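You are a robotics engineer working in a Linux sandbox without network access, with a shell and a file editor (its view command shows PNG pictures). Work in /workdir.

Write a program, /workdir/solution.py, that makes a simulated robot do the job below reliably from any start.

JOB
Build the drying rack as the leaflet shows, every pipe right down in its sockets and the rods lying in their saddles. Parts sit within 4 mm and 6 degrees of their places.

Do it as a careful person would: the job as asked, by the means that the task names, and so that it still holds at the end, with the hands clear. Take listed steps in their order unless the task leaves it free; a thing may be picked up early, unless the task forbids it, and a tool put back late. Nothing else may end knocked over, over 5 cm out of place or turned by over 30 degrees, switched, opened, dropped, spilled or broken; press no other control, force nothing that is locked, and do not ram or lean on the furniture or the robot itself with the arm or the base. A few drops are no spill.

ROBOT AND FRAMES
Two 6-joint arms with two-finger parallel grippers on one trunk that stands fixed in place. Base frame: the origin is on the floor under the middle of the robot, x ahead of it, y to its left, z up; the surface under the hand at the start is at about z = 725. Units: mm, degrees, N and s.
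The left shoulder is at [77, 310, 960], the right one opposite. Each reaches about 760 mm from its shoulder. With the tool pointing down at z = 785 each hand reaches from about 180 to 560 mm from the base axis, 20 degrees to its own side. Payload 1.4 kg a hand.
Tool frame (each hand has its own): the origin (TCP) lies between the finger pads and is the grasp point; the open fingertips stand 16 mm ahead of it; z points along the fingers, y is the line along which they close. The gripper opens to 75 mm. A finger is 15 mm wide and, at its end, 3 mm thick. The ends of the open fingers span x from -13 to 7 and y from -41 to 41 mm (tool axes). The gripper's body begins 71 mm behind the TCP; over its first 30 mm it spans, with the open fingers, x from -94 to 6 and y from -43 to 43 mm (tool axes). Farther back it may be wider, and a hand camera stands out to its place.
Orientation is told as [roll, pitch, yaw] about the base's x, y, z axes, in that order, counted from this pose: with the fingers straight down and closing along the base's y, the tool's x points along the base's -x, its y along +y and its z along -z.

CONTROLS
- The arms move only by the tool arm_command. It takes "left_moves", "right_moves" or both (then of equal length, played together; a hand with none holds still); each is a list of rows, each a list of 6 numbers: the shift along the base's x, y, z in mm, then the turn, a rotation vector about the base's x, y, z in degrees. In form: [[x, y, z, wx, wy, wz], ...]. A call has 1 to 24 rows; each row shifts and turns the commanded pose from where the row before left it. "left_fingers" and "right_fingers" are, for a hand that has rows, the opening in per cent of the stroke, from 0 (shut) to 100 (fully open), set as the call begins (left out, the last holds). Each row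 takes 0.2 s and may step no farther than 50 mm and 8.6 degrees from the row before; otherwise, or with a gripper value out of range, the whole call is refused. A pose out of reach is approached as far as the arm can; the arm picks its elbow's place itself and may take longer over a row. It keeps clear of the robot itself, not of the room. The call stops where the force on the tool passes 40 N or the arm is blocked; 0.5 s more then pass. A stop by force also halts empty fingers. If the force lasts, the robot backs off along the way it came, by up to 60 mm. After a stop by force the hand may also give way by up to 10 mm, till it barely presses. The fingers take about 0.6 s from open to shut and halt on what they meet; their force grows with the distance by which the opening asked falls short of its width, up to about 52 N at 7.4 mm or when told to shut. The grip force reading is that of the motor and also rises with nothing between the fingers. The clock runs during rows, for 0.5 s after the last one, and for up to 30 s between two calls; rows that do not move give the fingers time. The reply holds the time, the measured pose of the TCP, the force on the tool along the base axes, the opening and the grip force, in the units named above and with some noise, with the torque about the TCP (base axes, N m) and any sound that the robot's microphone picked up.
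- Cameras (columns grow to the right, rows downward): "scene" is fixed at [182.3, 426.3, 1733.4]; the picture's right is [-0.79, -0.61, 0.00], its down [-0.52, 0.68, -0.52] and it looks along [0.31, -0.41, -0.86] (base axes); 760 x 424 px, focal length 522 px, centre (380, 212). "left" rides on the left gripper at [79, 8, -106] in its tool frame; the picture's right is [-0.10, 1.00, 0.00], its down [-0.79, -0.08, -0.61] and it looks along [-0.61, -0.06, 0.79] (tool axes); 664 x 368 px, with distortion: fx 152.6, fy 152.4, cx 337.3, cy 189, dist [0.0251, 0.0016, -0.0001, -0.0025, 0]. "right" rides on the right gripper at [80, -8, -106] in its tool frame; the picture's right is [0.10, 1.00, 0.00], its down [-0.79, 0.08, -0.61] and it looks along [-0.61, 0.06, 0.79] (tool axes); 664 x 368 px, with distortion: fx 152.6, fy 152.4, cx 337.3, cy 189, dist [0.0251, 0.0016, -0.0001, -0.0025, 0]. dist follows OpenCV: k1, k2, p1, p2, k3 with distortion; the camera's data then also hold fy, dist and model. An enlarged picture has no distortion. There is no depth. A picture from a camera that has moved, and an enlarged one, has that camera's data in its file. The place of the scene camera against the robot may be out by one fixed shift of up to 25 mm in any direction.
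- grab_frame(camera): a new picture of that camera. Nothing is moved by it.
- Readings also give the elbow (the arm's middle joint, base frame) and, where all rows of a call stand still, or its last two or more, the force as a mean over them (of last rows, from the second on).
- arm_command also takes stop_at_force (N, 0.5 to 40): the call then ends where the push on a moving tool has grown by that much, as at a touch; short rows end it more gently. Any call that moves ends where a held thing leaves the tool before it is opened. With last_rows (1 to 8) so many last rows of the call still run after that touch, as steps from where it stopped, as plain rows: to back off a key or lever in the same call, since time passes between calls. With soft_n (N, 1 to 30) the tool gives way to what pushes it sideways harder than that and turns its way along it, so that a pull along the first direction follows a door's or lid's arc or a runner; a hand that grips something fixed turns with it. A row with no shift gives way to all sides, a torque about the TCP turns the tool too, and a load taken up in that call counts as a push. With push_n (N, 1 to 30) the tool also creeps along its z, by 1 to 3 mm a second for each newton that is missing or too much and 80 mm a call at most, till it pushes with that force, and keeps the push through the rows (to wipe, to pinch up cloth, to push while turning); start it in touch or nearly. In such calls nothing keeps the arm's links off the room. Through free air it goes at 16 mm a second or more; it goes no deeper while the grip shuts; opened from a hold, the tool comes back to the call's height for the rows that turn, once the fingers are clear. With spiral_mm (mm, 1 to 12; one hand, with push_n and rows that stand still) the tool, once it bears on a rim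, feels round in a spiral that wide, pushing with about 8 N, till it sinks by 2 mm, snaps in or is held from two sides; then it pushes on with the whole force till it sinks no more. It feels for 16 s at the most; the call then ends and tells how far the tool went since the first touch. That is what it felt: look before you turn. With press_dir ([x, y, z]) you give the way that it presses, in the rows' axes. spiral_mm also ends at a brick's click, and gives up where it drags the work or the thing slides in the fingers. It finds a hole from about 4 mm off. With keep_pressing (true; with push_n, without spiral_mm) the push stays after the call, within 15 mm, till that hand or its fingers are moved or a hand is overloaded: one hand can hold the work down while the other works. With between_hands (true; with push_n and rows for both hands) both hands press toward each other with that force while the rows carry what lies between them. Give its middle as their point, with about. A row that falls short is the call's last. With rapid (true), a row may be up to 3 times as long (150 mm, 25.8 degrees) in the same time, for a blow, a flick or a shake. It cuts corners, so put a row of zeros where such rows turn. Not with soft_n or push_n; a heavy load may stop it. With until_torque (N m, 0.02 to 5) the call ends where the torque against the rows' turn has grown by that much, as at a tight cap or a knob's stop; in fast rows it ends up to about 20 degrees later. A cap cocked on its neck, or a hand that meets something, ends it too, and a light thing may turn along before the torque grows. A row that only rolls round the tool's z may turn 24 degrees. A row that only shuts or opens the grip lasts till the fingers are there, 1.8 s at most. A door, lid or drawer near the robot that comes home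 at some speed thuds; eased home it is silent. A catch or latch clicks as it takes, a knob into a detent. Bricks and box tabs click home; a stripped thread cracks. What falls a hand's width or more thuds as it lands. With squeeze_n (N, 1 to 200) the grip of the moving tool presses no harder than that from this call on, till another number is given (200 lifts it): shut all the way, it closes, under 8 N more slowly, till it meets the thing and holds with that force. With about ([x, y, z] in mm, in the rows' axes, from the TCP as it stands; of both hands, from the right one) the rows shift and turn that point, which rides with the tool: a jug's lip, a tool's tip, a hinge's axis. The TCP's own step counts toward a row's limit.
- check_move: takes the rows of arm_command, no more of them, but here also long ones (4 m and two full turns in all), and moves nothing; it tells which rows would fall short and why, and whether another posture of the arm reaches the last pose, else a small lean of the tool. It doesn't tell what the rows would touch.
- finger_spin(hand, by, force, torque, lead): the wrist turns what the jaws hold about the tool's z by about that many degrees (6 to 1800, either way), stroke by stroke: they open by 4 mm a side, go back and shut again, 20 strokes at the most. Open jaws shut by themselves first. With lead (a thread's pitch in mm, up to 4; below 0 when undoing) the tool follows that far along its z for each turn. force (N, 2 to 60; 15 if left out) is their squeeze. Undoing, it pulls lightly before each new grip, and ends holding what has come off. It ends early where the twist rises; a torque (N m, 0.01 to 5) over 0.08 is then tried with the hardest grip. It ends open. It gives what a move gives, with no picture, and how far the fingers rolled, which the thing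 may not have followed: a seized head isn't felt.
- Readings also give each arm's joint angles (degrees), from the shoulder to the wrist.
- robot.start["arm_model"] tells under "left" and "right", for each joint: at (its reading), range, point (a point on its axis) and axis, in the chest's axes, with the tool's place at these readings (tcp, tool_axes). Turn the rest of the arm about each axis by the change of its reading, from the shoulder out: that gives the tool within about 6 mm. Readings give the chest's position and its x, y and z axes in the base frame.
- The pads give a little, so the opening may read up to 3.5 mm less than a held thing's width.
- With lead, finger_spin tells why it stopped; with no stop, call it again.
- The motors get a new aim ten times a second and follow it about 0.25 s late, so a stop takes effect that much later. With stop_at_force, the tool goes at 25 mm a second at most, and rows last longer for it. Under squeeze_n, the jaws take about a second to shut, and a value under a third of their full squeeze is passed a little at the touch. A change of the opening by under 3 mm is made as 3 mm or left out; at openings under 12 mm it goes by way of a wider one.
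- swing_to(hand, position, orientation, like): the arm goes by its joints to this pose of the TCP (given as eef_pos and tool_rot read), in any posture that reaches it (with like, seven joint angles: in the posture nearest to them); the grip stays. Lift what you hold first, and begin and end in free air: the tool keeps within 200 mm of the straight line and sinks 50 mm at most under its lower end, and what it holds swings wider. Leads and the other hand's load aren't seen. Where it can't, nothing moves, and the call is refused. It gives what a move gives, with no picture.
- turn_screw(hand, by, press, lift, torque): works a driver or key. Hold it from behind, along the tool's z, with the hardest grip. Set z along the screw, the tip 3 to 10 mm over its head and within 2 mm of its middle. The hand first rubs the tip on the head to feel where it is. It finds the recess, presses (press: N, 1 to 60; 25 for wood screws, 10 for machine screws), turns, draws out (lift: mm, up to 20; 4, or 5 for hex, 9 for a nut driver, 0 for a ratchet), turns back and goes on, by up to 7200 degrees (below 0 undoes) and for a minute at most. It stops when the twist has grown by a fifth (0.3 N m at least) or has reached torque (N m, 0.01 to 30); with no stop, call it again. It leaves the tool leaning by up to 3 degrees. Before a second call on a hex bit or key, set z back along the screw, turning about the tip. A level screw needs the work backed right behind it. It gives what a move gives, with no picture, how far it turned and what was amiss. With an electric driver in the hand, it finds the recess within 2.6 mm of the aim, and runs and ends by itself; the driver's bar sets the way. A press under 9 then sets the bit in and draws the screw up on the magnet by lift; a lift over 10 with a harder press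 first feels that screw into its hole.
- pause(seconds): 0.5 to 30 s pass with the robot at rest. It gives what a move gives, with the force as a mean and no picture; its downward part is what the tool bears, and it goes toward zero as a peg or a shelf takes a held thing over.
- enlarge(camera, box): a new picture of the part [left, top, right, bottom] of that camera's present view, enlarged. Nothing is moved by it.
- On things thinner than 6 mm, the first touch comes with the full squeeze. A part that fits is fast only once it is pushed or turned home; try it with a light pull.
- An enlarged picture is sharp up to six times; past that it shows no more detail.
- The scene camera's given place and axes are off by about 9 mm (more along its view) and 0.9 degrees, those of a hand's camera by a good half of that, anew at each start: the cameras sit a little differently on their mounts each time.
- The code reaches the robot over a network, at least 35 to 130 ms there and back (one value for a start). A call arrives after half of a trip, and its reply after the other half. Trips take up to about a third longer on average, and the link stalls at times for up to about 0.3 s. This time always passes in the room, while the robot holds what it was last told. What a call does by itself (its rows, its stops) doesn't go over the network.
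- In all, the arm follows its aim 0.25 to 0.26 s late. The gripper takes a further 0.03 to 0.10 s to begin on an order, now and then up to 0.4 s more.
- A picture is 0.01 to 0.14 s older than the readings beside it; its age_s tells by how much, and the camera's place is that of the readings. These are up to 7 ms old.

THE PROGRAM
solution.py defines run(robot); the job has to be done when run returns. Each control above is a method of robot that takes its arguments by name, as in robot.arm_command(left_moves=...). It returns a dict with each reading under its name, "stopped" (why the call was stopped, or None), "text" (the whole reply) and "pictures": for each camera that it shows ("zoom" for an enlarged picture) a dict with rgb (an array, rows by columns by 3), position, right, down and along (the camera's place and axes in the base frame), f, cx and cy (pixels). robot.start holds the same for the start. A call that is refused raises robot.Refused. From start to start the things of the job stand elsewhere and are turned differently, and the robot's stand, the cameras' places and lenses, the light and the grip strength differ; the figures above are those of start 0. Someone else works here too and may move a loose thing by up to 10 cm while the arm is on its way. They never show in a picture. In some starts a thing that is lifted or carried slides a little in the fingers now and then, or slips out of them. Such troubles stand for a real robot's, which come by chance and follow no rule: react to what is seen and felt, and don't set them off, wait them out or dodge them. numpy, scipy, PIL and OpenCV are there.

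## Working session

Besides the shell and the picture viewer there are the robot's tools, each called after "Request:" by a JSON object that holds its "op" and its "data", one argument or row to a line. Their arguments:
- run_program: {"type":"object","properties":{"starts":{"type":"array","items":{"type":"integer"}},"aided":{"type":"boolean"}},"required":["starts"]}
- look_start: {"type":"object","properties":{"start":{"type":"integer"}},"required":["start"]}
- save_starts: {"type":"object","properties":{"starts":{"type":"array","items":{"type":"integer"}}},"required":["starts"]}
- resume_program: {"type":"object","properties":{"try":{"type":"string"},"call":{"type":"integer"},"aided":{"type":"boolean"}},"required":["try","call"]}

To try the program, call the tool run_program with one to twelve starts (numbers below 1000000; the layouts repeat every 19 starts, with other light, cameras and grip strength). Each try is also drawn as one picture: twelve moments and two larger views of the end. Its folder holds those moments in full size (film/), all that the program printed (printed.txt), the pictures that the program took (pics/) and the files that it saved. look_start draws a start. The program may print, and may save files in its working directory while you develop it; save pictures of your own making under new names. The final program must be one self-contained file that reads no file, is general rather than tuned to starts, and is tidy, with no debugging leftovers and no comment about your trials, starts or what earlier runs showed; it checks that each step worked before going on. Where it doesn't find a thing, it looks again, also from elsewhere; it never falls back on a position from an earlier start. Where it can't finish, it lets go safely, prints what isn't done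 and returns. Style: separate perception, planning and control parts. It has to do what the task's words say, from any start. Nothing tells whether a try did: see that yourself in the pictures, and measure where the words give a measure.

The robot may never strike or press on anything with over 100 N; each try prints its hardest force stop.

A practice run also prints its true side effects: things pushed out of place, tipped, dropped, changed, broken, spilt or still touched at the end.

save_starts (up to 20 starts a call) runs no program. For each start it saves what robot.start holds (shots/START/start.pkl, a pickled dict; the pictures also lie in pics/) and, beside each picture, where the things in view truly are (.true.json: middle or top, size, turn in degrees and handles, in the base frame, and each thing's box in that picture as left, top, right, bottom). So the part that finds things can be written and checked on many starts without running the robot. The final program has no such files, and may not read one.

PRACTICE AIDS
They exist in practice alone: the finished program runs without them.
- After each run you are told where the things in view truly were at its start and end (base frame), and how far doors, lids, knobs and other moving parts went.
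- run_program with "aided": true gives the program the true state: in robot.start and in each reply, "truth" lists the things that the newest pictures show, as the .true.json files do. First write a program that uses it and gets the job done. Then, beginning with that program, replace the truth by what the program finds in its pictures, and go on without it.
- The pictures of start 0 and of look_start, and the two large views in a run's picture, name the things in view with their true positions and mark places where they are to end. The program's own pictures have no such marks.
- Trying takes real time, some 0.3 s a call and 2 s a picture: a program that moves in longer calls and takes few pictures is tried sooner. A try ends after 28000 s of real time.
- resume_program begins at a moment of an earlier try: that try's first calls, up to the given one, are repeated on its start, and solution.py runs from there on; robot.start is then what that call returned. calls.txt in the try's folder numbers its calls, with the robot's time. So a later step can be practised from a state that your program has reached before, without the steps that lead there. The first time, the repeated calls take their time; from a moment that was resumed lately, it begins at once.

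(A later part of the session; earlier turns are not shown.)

```bash
cd /workdir; ls; wc -l src/*.py; cat build.sh
```

```text
__pycache__
bak
build.sh
pics
runs
shots
solution.py
src
start0
tmp
    99 src/a_geom.py
   179 src/b_shapes.py
   170 src/c_parts.py
    81 src/d_kin.py
   300 src/e_vision.py
   244 src/f_world.py
   221 src/g_eyes.py
   339 src/i_plan.py
   144 src/j_control.py
   392 src/k_job.py
  2169 total
#!/bin/bash
# build.sh [extra files]: concatenates the parts into solution.py
cd /workdir; cat src/[a-y]_*.py "$@" > solution.py; python3 -m py_compile solution.py && wc -l solution.py
```

```bash
cd /workdir; cat src/k_job.py
```

```text
# ======================================================================================
# Skills: looking round, picking up and fitting parts, each with its checks.
# ======================================================================================

class Failed(Exception):
    """A step did not work out."""


class Lost(Failed):
    """A part is not where it should be."""

    def __init__(self, part):
        super().__init__(f"a {part.kind.name} is not where it should be")
        self.point = part.pose()[:3, 3] * (1, 1, 0) + EZ * TABLE


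def square(point, half):
    return np.array(point) + [(x, y, 0) for x in (-half, half) for y in (-half, half)]


class Worker:
    HOVER = 7.0
    ASIDES = [(0, 0), (0, 0), (2, 0), (-2, 0), (0, 2), (0, -2)]   # aims for one try after another at a mouth
    SPOTS = [np.array([x, y, TABLE]) for y in (110, -110, 330, -330, 530, -530) for x in (370, 580)]

    def __init__(self, robot):
        self.world = World(robot.start)
        self.eyes = Eyes(robot, self.world)
        self.finder = Finder(self.eyes)
        self.arms = {side: Arm(robot, hand) for side, hand in self.world.hands.items()}
        self.parked, self.calibrated, self.goal = set(), set(), None

    def other(self, arm):
        return self.arms["left" if arm.side == "right" else "right"]

    def go(self, arm, T, alone=True, **options):
        """Travels to a tool pose by a clear way; if alone, the other arm makes room first."""
        if alone:
            self.park(self.other(arm))
        self.parked.discard(arm)
        balls, part = gripper_balls(options.get("opening", arm.hand.width), arm.side), self.world.held(arm.hand)
        if part:
            balls = np.vstack([balls, placed_balls(part.T, part.kind.balls)])
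        corners = find_way(Room(self.world, arm.side), T, balls)
        if corners is None:
            raise Failed("no clear way")
        arm.travel(corners, **options)
        if np.linalg.norm(arm.hand.pose()[:3, 3] - T[:3, 3]) > 14:
            arm.travel([arm.hand.q, corners[-1]])
        if np.linalg.norm(arm.hand.pose()[:3, 3] - T[:3, 3]) > 25:
            raise Failed("the arm fell short")

    def park(self, arm):
        if arm not in self.parked:
            middle = self.world.base.pose()[:3, 3] if self.world.base else (470, 30, TABLE)
            focus = np.vstack([square(middle + EZ * z, half) for z in (0, 150) for half in (40, 120)])
            self.go(arm, rest_pose(self.world, arm.side, focus), alone=False)
            self.parked.add(arm)

    def go_to_view(self, arm, point, distance, before, opening=STROKE):
        """Takes a hand's camera to where it sees a point, from another side than those in the list before."""
        self.park(self.other(arm))
        for T in views(Room(self.world, arm.side, floor=TABLE + 140), point, distance, before)[:4]:
            try:
                self.go(arm, T, opening=opening)
            except Failed:
                continue
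            before.append(unit(point - arm.hand.camera.pose()[:3, 3]))
            return True
        return False

    def free_arm(self, point):
        """The empty-handed arm that is nearest to a point, ready for use."""
        arms = [arm for arm in self.arms.values() if not self.world.held(arm.hand)]
        arm = min(arms, key=lambda a: abs(a.kin.points[0, 1] - point[1]))
        self.calibrate(arm)
        return arm

    def calibrate(self, arm):
        """Learns how a hand and its camera truly stand, from its fingers and from the base."""
        seen, before = 0, []
        for opening in (STROKE, 35, 50, STROKE, 35):
            if arm not in self.calibrated and self.go_to_view(arm, self.world.base.pose()[:3, 3], 390, before, opening):
                fingers = self.eyes.see_fingers(arm.side)
                base, = self.eyes.look(arm.side, [self.world.base])
                if base is False:
                    self.finder.scan(arm.side, square(self.world.base.pose()[:3, 3], 250))
                seen += bool(fingers and base)
                if seen == 2:
                    self.calibrated.add(arm)
        if arm not in self.calibrated:
            raise Failed(f"the {arm.side} hand's camera could not be calibrated")

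    def find_base(self):
        middle = np.array([470, 30, TABLE])
        self.finder.scan("scene", square(middle, 300))
        if self.world.base is None:
            for arm in self.arms.values():
                self.park(arm)
            self.finder.scan("scene", square(middle, 300))
        for spot in self.SPOTS[:8]:
            arm = self.arms["left" if spot[1] > 0 else "right"]
            if self.world.base is None and self.go_to_view(arm, spot, 430, []):
                self.eyes.see_fingers(arm.side)
                self.finder.scan(arm.side, square(spot, 250))
        if self.world.base is None:
            raise Failed("the base was not found")

    def survey(self, near=None):
        """Looks round until every part has been seen from two sides. near is where one went missing."""
        world, thorough = self.world, near is not None
        spots = sorted(self.SPOTS + [near], key=lambda p: np.linalg.norm((p - near)[:2])) if thorough else list(self.SPOTS)
        for spot in spots[:1] if thorough else [(470, y, TABLE) for y in (0, 400, -400)]:
            if world.lacking(1):
                self.finder.scan("scene", square(spot, 260), world.lacking(1), thorough)
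        tried = {}
        while world.lacking(2):
            unsure = [b for b in world.loose() if len(b.seen_from) < 2 and len(tried.setdefault(b, [])) < 2]
            if not unsure and not spots or len(tried) > 40:
                break
            point, before = (unsure[0].pose()[:3, 3], tried[unsure[0]]) if unsure else (spots.pop(0), [])
            arm = self.free_arm(point)
            if self.go_to_view(arm, point, 400, before):
                self.finder.scan(arm.side, square(point, 190), world.lacking(2), thorough)
            else:
                before.append(EZ)
        for body in world.loose():
            if not body.seen_from or len(body.seen_from) < 2 and body.kind not in world.lacking(2):
                world.forget(body)
        world.mark_table()

    def see_part(self, arm, part):
        """Locates a part that is to be picked up; fails if it has gone or has moved too far for the plan to hold."""
        before = part.pose()
        if self.eyes.look(arm.side, [part], margin=20) == [False]:
            self.world.forget(part)
            raise Lost(part)
        if np.linalg.norm(apply(part.pose(), part.kind.balls[:, :3]) - apply(before, part.kind.balls[:, :3]), axis=1).max() > 12:
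            raise Failed(f"a {part.kind.name} has moved")

    def pick(self, arm, part, grip):
        """Takes hold of a part with the tool at the pose grip in its frame, and lifts it clear."""
        self.calibrate(arm)
        T = self.goal = part.pose() @ grip
        self.go(arm, shifted(T, way_out(T) * 50), opening=open_width(part.kind))
        arm.feel()
        for distance, speed in ((22, 50), (0, 40)):
            self.see_part(arm, part)
            T = part.pose() @ grip
            arm.follow(arm.line(shifted(T, way_out(T) * distance), speed), hold=2)
        arm.trim(T, np.diag(1 / np.array([3, 1.0, 3, 2 * DEG, 3 * DEG, 2 * DEG])) @ both(T[:3, :3].T), 5)
        arm.grip(0, rows=6)
        self.world.take_hold(arm.hand, part)
        self.check_hold(arm)
        arm.relax()
        arm.follow(arm.line(shifted(arm.hand.pose(), EZ * 35), 40), hold=2)
        self.check_hold(arm)
        self.eyes.look(arm.side, [part])

    def check_hold(self, arm):
        """Fails if the jaws' opening shows that they do not hold the part that they should."""
        part = self.world.held(arm.hand)
        if part and not -4.5 < arm.hand.width - 2 * part.kind.radius < 2:
            self.world.forget(part)
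            raise Lost(part)

    def watch(self, arm, joint, scene=False):
        """Locates the base, the carriers and the held part in a picture of where they meet."""
        self.check_hold(arm)
        bodies, points = [self.world.base] + joint.carriers + [joint.part], joint.surroundings()
        seen = self.eyes.look(arm.side, bodies, points)
        if scene and self.eyes.shown("scene", np.vstack([points, *[joint.mouths()] * 8])) > 0.4:
            seen = [a or b or a for a, b in zip(seen, self.eyes.look("scene", bodies, points))]
        if False in seen:
            raise Failed("a joint could not be seen")

    def insert(self, arm, place, T):
        """Sets the held part into its place, which it has with the tool at about T, and presses it home."""
        world, part = self.world, self.world.held(arm.hand)
        joint, self.goal = Joint(world, part, place), T
        place.home = inv(world.base.pose()) @ T @ part.T
        self.go(arm, joint.tool(25))
        arm.feel()
        for aside in self.ASIDES:
            world.loosen(part, world.doubt(part) * 0.25)
            for carrier in joint.carriers:
                world.loosen(carrier, spread(0.4, 0.4))
            self.watch(arm, joint, scene=True)
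            arm.follow(arm.line(joint.hover(self.HOVER, aside)[0], 30), hold=2)
            for _ in range(2):
                self.watch(arm, joint)
                T, weights, rate = joint.hover(self.HOVER, aside)
                far = np.linalg.norm(weights @ difference(T, arm.hand.pose())) > 6
                if far:
                    arm.follow(arm.line(T, 30), hold=2)
                miss = arm.trim(T, weights, 7)
                if miss < 2 and not far:
                    break
            if miss < 4 and self.lower(arm, joint, rate):
                return joint
            arm.relax()
            arm.follow(arm.line(shifted(arm.hand.pose(), EZ * (22 - joint.gaps()[:, 2].min())), 30), hold=2)
            if miss > 2:
                arm.feel()
        raise Failed(f"a {part.kind.name} did not go in")

    def lower(self, arm, joint, rate):
        """Lowers a hovering part, works it in and presses it home; tells whether it went all the way."""
        depth = joint.place.depth
        arm.dip(rate * (joint.gaps()[:, 2].mean() + 7))
        for force, wiggle in ((3, list), (5, arm.shiver), (5, lambda: arm.rock(joint.sticking_point(), 3.5 * DEG))):
            if joint.in_line() and not joint.deeper_than(5.5):
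                arm.press(force, joint.sticking_point(), wiggle())
        for reached, goal in ((5.5, depth - 7), (depth / 2 - 2, depth + 1)):
            if not joint.deeper_than(reached):
                return False
            if not joint.deeper_than(goal - 2):
                arm.follow(arm.line(joint.tool(-goal), 25))
        for wiggle in (list, arm.shiver):
            arm.press(6, joint.sticking_point(), wiggle())
            if joint.deeper_than(depth - 3):
                break
        arm.relax()
        self.watch(arm, joint)
        return joint.deeper_than(depth - 5) and not joint.deeper_than(depth + 7)

    def let_go(self, arm):
        """Opens the jaws and backs them off the part."""
        part = self.world.held(arm.hand)
        self.world.attach(part, None)
        arm.grip(open_width(part.kind))
        T = arm.hand.pose()
        arm.follow(arm.line(shifted(T, way_out(T) * 50), 50), hold=2)

    def set_down(self, arm):
        """Lays the held part on a free spot of the table."""
        part = self.world.held(arm.hand)
        T = self.goal = resting_place(self.world, part)
        if T is None:
            raise Failed(f"there is no room to put a {part.kind.name} down")
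        self.go(arm, shifted(T, EZ * 30))
        arm.feel()
        arm.follow(arm.line(shifted(T, -EZ * 3), 20), hold=2)
        arm.relax()
        self.let_go(arm)
        self.world.loosen(part, self.world.doubt(part))

    def back_off(self, arm):
        """Takes a hand that was interrupted at work up and away from what is near it."""
        arm.relax()
        part, T = self.world.held(arm.hand), arm.hand.pose()
        if not part and arm.hand.width < 28:
            arm.grip(35)
        up = shifted(T, (EZ if part else way_out(T)) * 45)
        if T[2, 3] < 1040 and np.isfinite(strain(arm.hand, up, 0)):
            arm.follow(arm.line(up, 40), hold=2)


# ======================================================================================
# The job: the leaflet's steps in their order.
# ======================================================================================

class Job:
    MISHAPS = 20

    def __init__(self, robot):
        self.worker = Worker(robot)
        self.world, self.eyes, self.arms = self.worker.world, self.worker.eyes, self.worker.arms
        self.target, self.tries, self.surveyed = None, 0, False

    def holding_arm(self):
        return next((arm for arm in self.arms.values() if self.world.held(arm.hand)), None)

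    def fetch(self, step):
        """Picks up a part for a place of this step."""
        move = next_move(self.world, step)
        if move is None:
            if step[0].kind in self.world.lacking(1):
                self.worker.survey(self.world.base.pose()[:3, 3])
            raise Failed(f"no {step[0].kind.name} can be brought to its place")
        self.target, self.tries = move.place, 0
        self.worker.pick(self.arms[move.side], move.part, move.grip)

    def fit(self, arm, step):
        """Fits the held part into the place meant for it, else into another of the step; or lays it down for a new grip."""
        worker, world, part = self.worker, self.world, self.world.held(arm.hand)
        self.tries += 1
        for place in sorted(step, key=lambda place: place is not self.target):
            found = place.part is None and place.kind is part.kind and held_at(world, part, world.base.pose() @ place.T)
            if found and self.tries <= 3:
                seat = worker.insert(arm, place, found[1]).seat()
                worker.let_go(arm)
                world.seat(part, place, seat)
                return self.verify(arm, place)
        worker.set_down(arm)

    def seen_seated(self, name, places):
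        """Tells for each place whether a camera sees its part in it; None where it cannot tell."""
        parts = [place.part for place in places]
        points = np.vstack([apply(part.pose(), part.shape.corners) for part in parts])
        if name == "scene" and self.eyes.shown(name, points) < 0.4:
            return [None] * len(places)
        seen = self.eyes.look(name, [self.world.base] + parts, points)[1:]
        return [found and place.holds(place.part.T) for found, place in zip(seen, places)]

    def verify(self, arm, place):
        """Checks that a part sits in its place, from up to three sides; empties the place if it does not."""
        part, before = place.part, []
        verdicts = self.seen_seated(arm.side, [place])
        if True not in verdicts:
            verdicts += self.seen_seated("scene", [place])
        for _ in range(2):
            if True not in verdicts and self.worker.go_to_view(arm, part.pose()[:3, 3], 330, before):
                verdicts += self.seen_seated(arm.side, [place])
        if True not in verdicts and verdicts.count(False) > 1:
            if place.holds(part.T):
                self.world.forget(part)
                raise Lost(part)
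            self.world.attach(part, None)
            raise Failed(f"a {part.kind.name} does not sit right")

    def inspect(self):
        """Looks over all that has been built."""
        places = [place for place in self.world.places() if place.part]
        middle = self.world.base.pose()[:3, 3] + EZ * 80
        arm = self.worker.free_arm(middle)
        if self.worker.go_to_view(arm, middle, 400, []):
            self.worker.finder.scan(arm.side, square(middle, 200))
            for place, seated in zip(places, self.seen_seated(arm.side, places) if places else []):
                if seated is False:
                    self.verify(arm, place)

    def recover(self, trouble):
        """Backs the hands off and finds out how things stand."""
        worker = self.worker
        if worker.goal is not None and not isinstance(trouble, Lost):
            self.world.bad_poses.append(worker.goal)
        worker.goal = None
        for arm in self.arms.values():
            if arm not in worker.parked:
                try:
                    worker.check_hold(arm)
                except Lost as loss:
                    trouble = loss
                worker.back_off(arm)
        if self.surveyed and isinstance(trouble, Lost):
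            worker.survey(trouble.point)
        if self.surveyed and self.tries:
            self.inspect()

    def build(self):
        if not self.surveyed:
            self.worker.find_base()
            self.worker.survey()
            self.surveyed = True
        for _ in range(3 * len(self.world.places())):
            step, arm = self.world.present_step(), self.holding_arm()
            if step is None:
                return self.inspect()
            if arm:
                self.fit(arm, step)
            else:
                self.fetch(step)

    def finish(self):
        """Empties the hands, takes them clear, and tells what is not done."""
        for arm in self.arms.values():
            for action in (self.worker.set_down, self.worker.park):
                try:
                    if action == self.worker.park or self.world.held(arm.hand):
                        action(arm)
                except (Failed, Stopped) as trouble:
                    print(f"The {arm.side} arm could not finish: {trouble}.")
        missing = collections.Counter(place.kind.name for place in self.world.places() if place.part is None)
        print("Not fitted: " + ", ".join(f"{n} x {name}" for name, n in missing.items()) if missing else "The rack is built.")

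    def run(self):
        trouble = None
        for _ in range(self.MISHAPS):
            try:
                if trouble:
                    self.recover(trouble)
                self.build()
                break
            except (Failed, Stopped) as error:
                trouble = error
                print(f"Trouble: {trouble}.")
        self.finish()


def run(robot):
    Job(robot).run()
```

```bash
cd /workdir; cat src/a_geom.py src/c_parts.py src/d_kin.py
```

```text
import collections
import copy
import functools
import itertools

import numpy as np
import cv2
from scipy.spatial import ConvexHull

cv2.setNumThreads(1)

# ======================================================================================
# Geometry.  Poses are 4x4 matrices, lengths mm, angles radians unless a name says deg.
# ======================================================================================

DEG = np.pi / 180
EX, EY, EZ = np.eye(3)


def unit(v):
    return v / np.maximum(np.linalg.norm(v, axis=-1, keepdims=True), 1e-12)


def rot(v):
    """Rotation matrix of a rotation vector."""
    return cv2.Rodrigues(np.asarray(v, float))[0]


def rotvec(R):
    """Rotation vector of a rotation matrix."""
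    v = 0.5 * np.array([R[2, 1] - R[1, 2], R[0, 2] - R[2, 0], R[1, 0] - R[0, 1]])
    s, c = np.linalg.norm(v), 0.5 * (np.trace(R) - 1)
    if s < 1e-4 and c < 0:
        return cv2.Rodrigues(np.ascontiguousarray(R))[0].ravel()
    return v * (np.arctan2(s, c) / s) if s > 1e-9 else v


def pose(p=(0, 0, 0), R=None):
    T = np.eye(4)
    T[:3, 3] = p
    if R is not None:
        T[:3, :3] = R
    return T


def flat_pose(x, y, z, yaw):
    return pose((x, y, z), rot(EZ * yaw))


def yaw_of(T):
    return np.arctan2(T[1, 0], T[0, 0])


def inv(T):
    return pose(-T[:3, :3].T @ T[:3, 3], T[:3, :3].T)


def apply(T, P):
    return np.asarray(P) @ T[:3, :3].T + T[:3, 3]


def shifted(T, d):
    return pose(T[:3, 3] + d, T[:3, :3])


def nudged(T, x):
    """T shifted by x[:3] and turned about its own origin by x[3:], both in the outer axes."""
    return pose(T[:3, 3] + x[:3], rot(x[3:]) @ T[:3, :3])


def difference(A, B):
    """The nudge that takes B to A."""
    return np.r_[A[:3, 3] - B[:3, 3], rotvec(A[:3, :3] @ B[:3, :3].T)]


def blend(A, B, t):
    return nudged(A, difference(B, A) * t)


def orthonormal(M):
    U, _, V = np.linalg.svd(M)
    return U @ V


def cross(a, b):
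    return np.stack([a[..., 1] * b[..., 2] - a[..., 2] * b[..., 1], a[..., 2] * b[..., 0] - a[..., 0] * b[..., 2],
                     a[..., 0] * b[..., 1] - a[..., 1] * b[..., 0]], -1)


def turn_between(a, b):
    """The smallest rotation vector that takes direction a to direction b."""
    v = cross(unit(a), unit(b))
    return unit(v) * np.arctan2(np.linalg.norm(v), unit(a) @ unit(b))


def wrap(angle, period=2 * np.pi):
    return (angle + period / 2) % period - period / 2


# ======================================================================================
# The kit and the gripper.  Every loose part has its origin in its middle and z along the
# cylinder by which it is gripped; a rail's x points up, toward its saddles.
# ======================================================================================

TABLE = 725.0
BOARD = 20.0                      # thickness of the base board, on which the long pipes bottom out
SOCKET = 20.0                     # depth of every socket
CORNER_X, CORNER_Y = 120.0, 80.0  # the base's sockets, from its middle
PIPE_R, BORE_R, HUB_R, ROD_R, CAP_R = 10.65, 7.7, 14.58, 7.0, 10.4
RAIL_AXIS = 22.0                  # height of a rail's bar over its feet
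SADDLE_Y, SADDLE_UP = 40.0, 21.0  # a seated rod's axis, from the middle of a rail's bar
LEVEL = pose(R=np.array([EZ, EY, -EX]).T)   # lays a part's z along x, with its own x up


# Colours, as ranges of the brightness against the picture's white and of the logarithm of red over blue.
WHITE, GREY = ((0.55, 9), (-0.45, 0.45)), ((0.05, 0.7), (-0.8, 0.4))
WOOD, TEAL = ((0.2, 9), (0.35, 9)), ((0, 9), (-9, 0))


class Rest:
    """A stable pose over the table, and the turn about the vertical after which it repeats. It is bare if the part
    lies on the table itself; holder is the shape of what else holds it so, if that comes with the part."""

    def __init__(self, T, period, bare=True, holder=None):
        self.T, self.period, self.bare, self.holder = T, period, bare, holder


class Kind:
    """A sort of part. colours are those of its middle and of any end caps; its first rest is the one in which the kit is
    laid out; spots are the places along z to grip it at, and twins the turns after which it looks the same."""

    def __init__(self, name, shape, colours, radius, half, rests, spots, spins):
        self.name, self.shape, self.colours, self.radius, self.half = name, shape, colours, radius, half
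        self.rests, self.spots, self.spins = rests, spots, spins
        self.twins = np.array([pose(R=rot(EZ * spin * DEG) @ rot(EX * flip)) for flip in (0, np.pi)
                               for spin in (range(0, 360, 10) if spins else [0])])
        tubes = [s for s in shape.solids if isinstance(s, Tube)]
        self.balls = np.array([(*p, s.radius, 10) for s in tubes for p in np.linspace(s.a, s.b, int(s.length / 14) + 2)])


def pipe_kind(name, length, colour):
    h = length / 2
    shape = Shape(Tube((0, 0, -h), (0, 0, h), PIPE_R, bores=(BORE_R, BORE_R), bright=colour is WHITE))
    rests = [Rest(pose((0, 0, h + 12)), 0, False), Rest(pose((0, 0, h)), 0), Rest(shifted(LEVEL, EZ * PIPE_R), np.pi)]
    return Kind(name, shape, [colour], PIPE_R, h, rests, (h - 14, h - 22, h - 32, 0), True)


def rail_kind(name, tee):
    solids = [Tube((0, 0, -53.3), (0, 0, 53.3), PIPE_R, (False, False), bright=tee)]
    for s in (-1, 1):
        z = s * CORNER_Y
        solids.append(Tube((0, 0, z), (0, 0, s * 53.3), 13.25, (False, True), bright=tee))
        if tee:
            solids.append(Tube((-RAIL_AXIS, 0, z), (RAIL_AXIS, 0, z), HUB_R, bores=(11, 11), bright=1))
        else:
            solids += [Tube((-RAIL_AXIS, 0, z), (0, 0, z), HUB_R, (True, False), (11, 0)), Ball((0, 0, z), 15)]
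        for wall in (s * SADDLE_Y - 11.1, s * SADDLE_Y + 8.7):
            solids.append(Box((11, -7.3, wall), (28, 7.3, wall + 2.4)))
    on_side = shifted(LEVEL @ pose(R=rot(EZ * np.pi / 2)), EZ * HUB_R)
    rests = [Rest(shifted(LEVEL, EZ * RAIL_AXIS), np.pi), Rest(on_side, 2 * np.pi)]
    return Kind(name, Shape(*solids), [WHITE if tee else GREY], PIPE_R, CORNER_Y + HUB_R, rests, (0, 15), False)


def rod_kind():
    solids = [Tube((0, 0, -131), (0, 0, 131), ROD_R, (False, False), bright=2)]
    for s in (-1, 1):
        solids += [Tube((0, 0, s * 131), (0, 0, s * 138.5), CAP_R),
                   Tube((0, 0, s * 138.5), (0, 0, s * 142), 7.6, (False, True), sides=False)]
    cradle = Shape(Box((-23, -22, -76), (-16, 22, 76)), *[Box((-23, -22, z - 7), (2, 22, z + 7)) for z in (-62, 62)])
    rests = [Rest(shifted(LEVEL, EZ * 23), np.pi, False, cradle), Rest(shifted(LEVEL, EZ * CAP_R), np.pi)]
    return Kind("rod", Shape(*solids), [WOOD, TEAL], ROD_R, 142.0, rests, (0, 20, 35, 90), True)


def base_shape():
    solids = [Box((-149.2, -109.2, 0), (149.2, 109.2, BOARD))]
    for x in (-CORNER_X, CORNER_X):
        for y in (-CORNER_Y, CORNER_Y):
            solids += [Tube((x, y, BOARD), (x, y, 23.3), 25.05, (False, True), sides=False, bright=1),
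                       Tube((x, y, 23.3), (x, y, BOARD + SOCKET), HUB_R, (False, True), (0, 10.8), bright=1)]
    return Shape(*solids)


LONG, SHORT = pipe_kind("long pipe", 115, WHITE), pipe_kind("short pipe", 85, GREY)
TEE, ELBOW, ROD = rail_kind("tee rail", 1), rail_kind("elbow rail", 0), rod_kind()
KIT = {LONG: 4, SHORT: 4, TEE: 2, ELBOW: 2, ROD: 4}
BASE = base_shape()
# The block on whose pegs the pipes come: each pipe's kind and pose, the block alone, and the block with them all.
PEGS = [(kind, pose((x, y, 12 + kind.half))) for kind, xs in ((LONG, (30, 90)), (SHORT, (-90, -30)))
        for x in xs for y in (-28, 28)]
BLOCK = Shape(Box((-114.7, -49.7, 0), (114.7, 49.7, 12)))
FULL_BLOCK = Shape(*BLOCK.solids, *[Tube(T[:3, 3] - EZ * kind.half, T[:3, 3] + EZ * kind.half, PIPE_R, bores=(0, BORE_R),
                                         bright=kind is LONG) for kind, T in PEGS])
TRUNK = Shape(Box((-200, -400, 0), (125, 400, 930)))
# Kept out of: the low wall by the table's right end, and the leaning leaflet and the stores behind the kit.
WALL = Shape(Box((-400, -400, 0), (1200, 0, 1180)))
BACK = Shape(Hull([(x, y, TABLE + z) for x, z in ((0, 0), (170, 260), (500, 260), (500, 0)) for y in (-900, 900)]))
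WORK_AREA = np.array([(150, -700), (800, 700)])

STROKE = 75.0


def finger_outline(width):
    """The fingers' silhouette as the hand's own camera sees it, in the tool frame."""
    corners = [(-40.7, 0, -30), (-24.2, 0, -3), (-7.8, 0, 17.9), (4.7, 0, 17.9), (4.7, 2.5, 17.9), (5.5, 7, -11),
               (5.5, 21.1, -45)]
    return Shape(*[Outline([(x, s * (width / 2 + y + 0.43), z) for x, y, z in corners], (0, s * (width / 2 + 3), -15))
                   for s in (-1, 1)])


def gripper_shape(width, with_camera):
    """What of the gripper hides things from a camera."""
    tip = [(-8, 0, 18), (5, 0, 18), (5, 3, 18), (-29, 0, -11), (6, 0, -11), (6, 7, -11), (-29, 7, -11)]
    root = tip[3:] + [(6, 0, -72), (6, 27, -58), (6, 27, -72), (-62, 0, -72), (-62, 27, -72)]
    solids = [Hull([(x, s * (width / 2 + y), z) for x, y, z in piece]) for s in (-1, 1) for piece in (tip, root)]
    solids += [Box((-94, -45, -101), (6, 45, -63)), Tube((-43, 0, -100), (-43, 0, -200), 33)]
    return Shape(*solids, *[Ball((86, 0, -115), 22), Tube((0, 0, -120), (80, 0, -120), 8)] * with_camera)


def arm_shape(joints):
    """The links between the joints' points."""
    return Shape(*[Tube(a, b, 34) for a, b in zip(joints[1:4], joints[2:5])], *[Ball(p, 46) for p in joints[1:5]])


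def gripper_balls(width, side):
    """Balls [x, y, z, radius, room wanted] that fill the fingers, the body and the camera, in the tool frame."""
    rows = [(16, (-6.5, -1.5, 3.5), 1.8), (8, (-13, -5, 3), 2.3), (-2, (-21, -9, 2.5), 3.0), (-14, (-27, -13, 1), 4.3),
            (-30, (-33, -17, -2), 7.5), (-50, (-42, -24, -6), 11.5)]
    balls = [(x, s * (width / 2 + r), z, r, 2.5 + r / 2) for z, xs, r in rows for x in xs for s in (-1, 1)]
    balls += [(x, y, -84, 19, 12) for x in (-76, -44, -12) for y in (-27, 0, 27)]
    balls += [(x, y, z, 8, 12) for x in (-87, -1) for y in (-38, 38) for z in (-74, -94)]
    balls += [(-43, 0, z, 36, 12) for z in (-125, -160, -195)]
    lens = 8 if side == "left" else -8
    balls += [(86, lens, -115, 19, 10), (60, lens * 0.7, -120, 9, 10), (38, lens * 0.4, -122, 9, 10), (16, 0, -125, 9, 10)]
    return np.array(balls, float)


class Place:
    """Where a part belongs, in the base's frame: its pose, the points at which it enters what carries it,
    the places of those carriers (None is the base), and how deep it goes in."""

    def __init__(self, kind, T, mouths, carriers, depth):
        self.kind, self.T, self.mouths, self.carriers, self.depth = kind, T, np.array(mouths, float), carriers, depth
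        self.part, self.home = None, T

    def holds(self, T):
        """Whether a part at T sits in this place, as nearly as a picture can tell."""
        miss = difference(T, self.home)
        tilt = turn_between(T[:3, 2], self.home[:3, 2]) if self.kind.spins else miss[3:]
        return bool(np.abs(miss[:3]).max() < 4.5 and np.linalg.norm(tilt) < 5 * DEG)


def rack_steps():
    """The leaflet's steps, each a list of places."""
    xs, ys = (-CORNER_X, CORNER_X), (-CORNER_Y, CORNER_Y)
    steps, floor, rails = [], BOARD, {x: None for x in xs}
    for pipe, rail in ((LONG, TEE), (SHORT, ELBOW)):
        top = floor + 2 * pipe.half
        bar = top - SOCKET + RAIL_AXIS
        pipes = {(x, y): Place(pipe, pose((x, y, floor + pipe.half)), [(x, y, floor + SOCKET)], [rails[x]], SOCKET)
                 for x in xs for y in ys}
        rails = {x: Place(rail, flat_pose(x, 0, bar, np.pi / 2) @ LEVEL, [(x, y, top) for y in ys],
                          [pipes[x, y] for y in ys], SOCKET) for x in xs}
        rods = [Place(ROD, shifted(LEVEL, (0, y, bar + SADDLE_UP)), [(x, y, bar + 28) for x in xs], list(rails.values()), 14)
                for y in (-SADDLE_Y, SADDLE_Y)]
        steps += [list(pipes.values()), list(rails.values()), rods]
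        floor = bar + RAIL_AXIS - SOCKET
    return steps


# ======================================================================================
# Kinematics of one arm, from the model that the robot gives.
# ======================================================================================

TOOL_DOWN = np.diag([-1.0, 1.0, -1.0])


def read_pose(reply, side):
    roll, pitch, yaw = np.array(reply[side + "_tool_rot"]) * DEG
    return pose(reply[side + "_eef_pos"], rot(EZ * yaw) @ rot(EY * pitch) @ rot(EX * roll) @ TOOL_DOWN)


def spun(v, axis, angle):
    """Vectors v turned about unit axes by an array of angles."""
    c, s = np.cos(angle)[..., None], np.sin(angle)[..., None]
    return v * c + cross(axis + 0 * c, v + 0 * c) * s + axis * (axis * v).sum(-1, keepdims=True) * (1 - c)


def angle_about(a, b, axis):
    """The turn about axis that takes a toward b."""
    a, b = a - axis * (a * axis).sum(-1, keepdims=True), b - axis * (b * axis).sum(-1, keepdims=True)
    a, b = np.broadcast_arrays(a, b)
    return np.arctan2((cross(a, b) * axis).sum(-1), (a * b).sum(-1))


class Kinematics:
    """A base joint, three parallel joints, and two wrist joints whose axes cross."""

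    def __init__(self, start, side):
        model = start["arm_model"][side]
        chest = pose(start["chest position"], np.array(start["chest axes"]).T)
        self.used = np.flatnonzero(np.linalg.norm(model["axis"], axis=1) > 0.5)
        self.q0, self.limits = np.array(model["at"])[self.used] * DEG, np.array(model["range"])[self.used] * DEG
        self.points = apply(chest, np.array(model["point"])[self.used])
        self.axes = unit(np.array(model["axis"])[self.used] @ chest[:3, :3].T)
        self.home = chest @ pose(model["tcp"], orthonormal(np.array(model["tool_axes"]).T))
        self.wrist = self.points[5] + self.axes[5] * ((self.points[4] - self.points[5]) @ self.axes[5])

    def chain(self, q):
        """The tool's pose, and each joint's axis and point."""
        T, axes, points = np.eye(4), np.zeros((6, 3)), np.zeros((6, 3))
        for i in range(6):
            axes[i], points[i] = T[:3, :3] @ self.axes[i], apply(T, self.points[i])
            R = rot(self.axes[i] * (q[i] - self.q0[i]))
            T = T @ pose(self.points[i] - R @ self.points[i], R)
        return T @ self.home, axes, points

    def tool(self, q):
        return self.chain(q)[0]

    def jacobian(self, q):
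        T, axes, points = self.chain(q)
        return np.vstack([cross(axes, T[:3, 3] - points).T, axes.T])

    def solve_many(self, T):
        """Elbow-up joint angles for an array of tool poses, and by how many mm the arm could still stretch."""
        a, p, n = self.axes, self.points, self.axes[1]
        D = T @ inv(self.home)
        R, wrist = D[..., :3, :3], D[..., :3, :3] @ self.wrist + D[..., :3, 3]
        d1 = angle_about(self.wrist - p[0], wrist - p[0], a[0])
        wrist, last, fifth = spun(wrist - p[0], a[0], -d1) + p[0], spun(R @ a[5], a[0], -d1), spun(R @ a[4], a[0], -d1)
        axis5 = unit(cross(n + 0 * last, last)) * np.sign(cross(n, a[5]) @ a[4])
        pitch = angle_about(a[4], axis5, n)
        d5, d6 = angle_about(a[5], spun(last, n, -pitch), a[4]), angle_about(axis5, fifth, last)
        reach = wrist - spun(self.wrist - p[3], n, pitch) - p[1]
        upper, fore = p[2] - p[1], p[3] - p[2]
        lu, lf, far = np.linalg.norm(upper), np.linalg.norm(fore), np.linalg.norm(reach, axis=-1)
        bend0 = angle_about(upper, fore, n)
        d3 = np.sign(bend0) * np.arccos(np.clip((far ** 2 - lu ** 2 - lf ** 2) / (2 * lu * lf), -1, 1)) - bend0
        d2 = angle_about(upper + spun(fore, n, d3), reach, n)
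        q = self.q0 + np.stack([d1, d2, d3 * (a[2] @ n), (pitch - d2 - d3) * (a[3] @ n), d5, d6], -1)
        middle = self.limits.mean(1)
        return middle + wrap(q - middle), lu + lf - far

    def solve(self, T):
        q, stretch = self.solve_many(T)
        if stretch > 2:
            q = q + np.linalg.lstsq(self.jacobian(q), difference(T, self.tool(q)), rcond=1e-6)[0]
        return q
```

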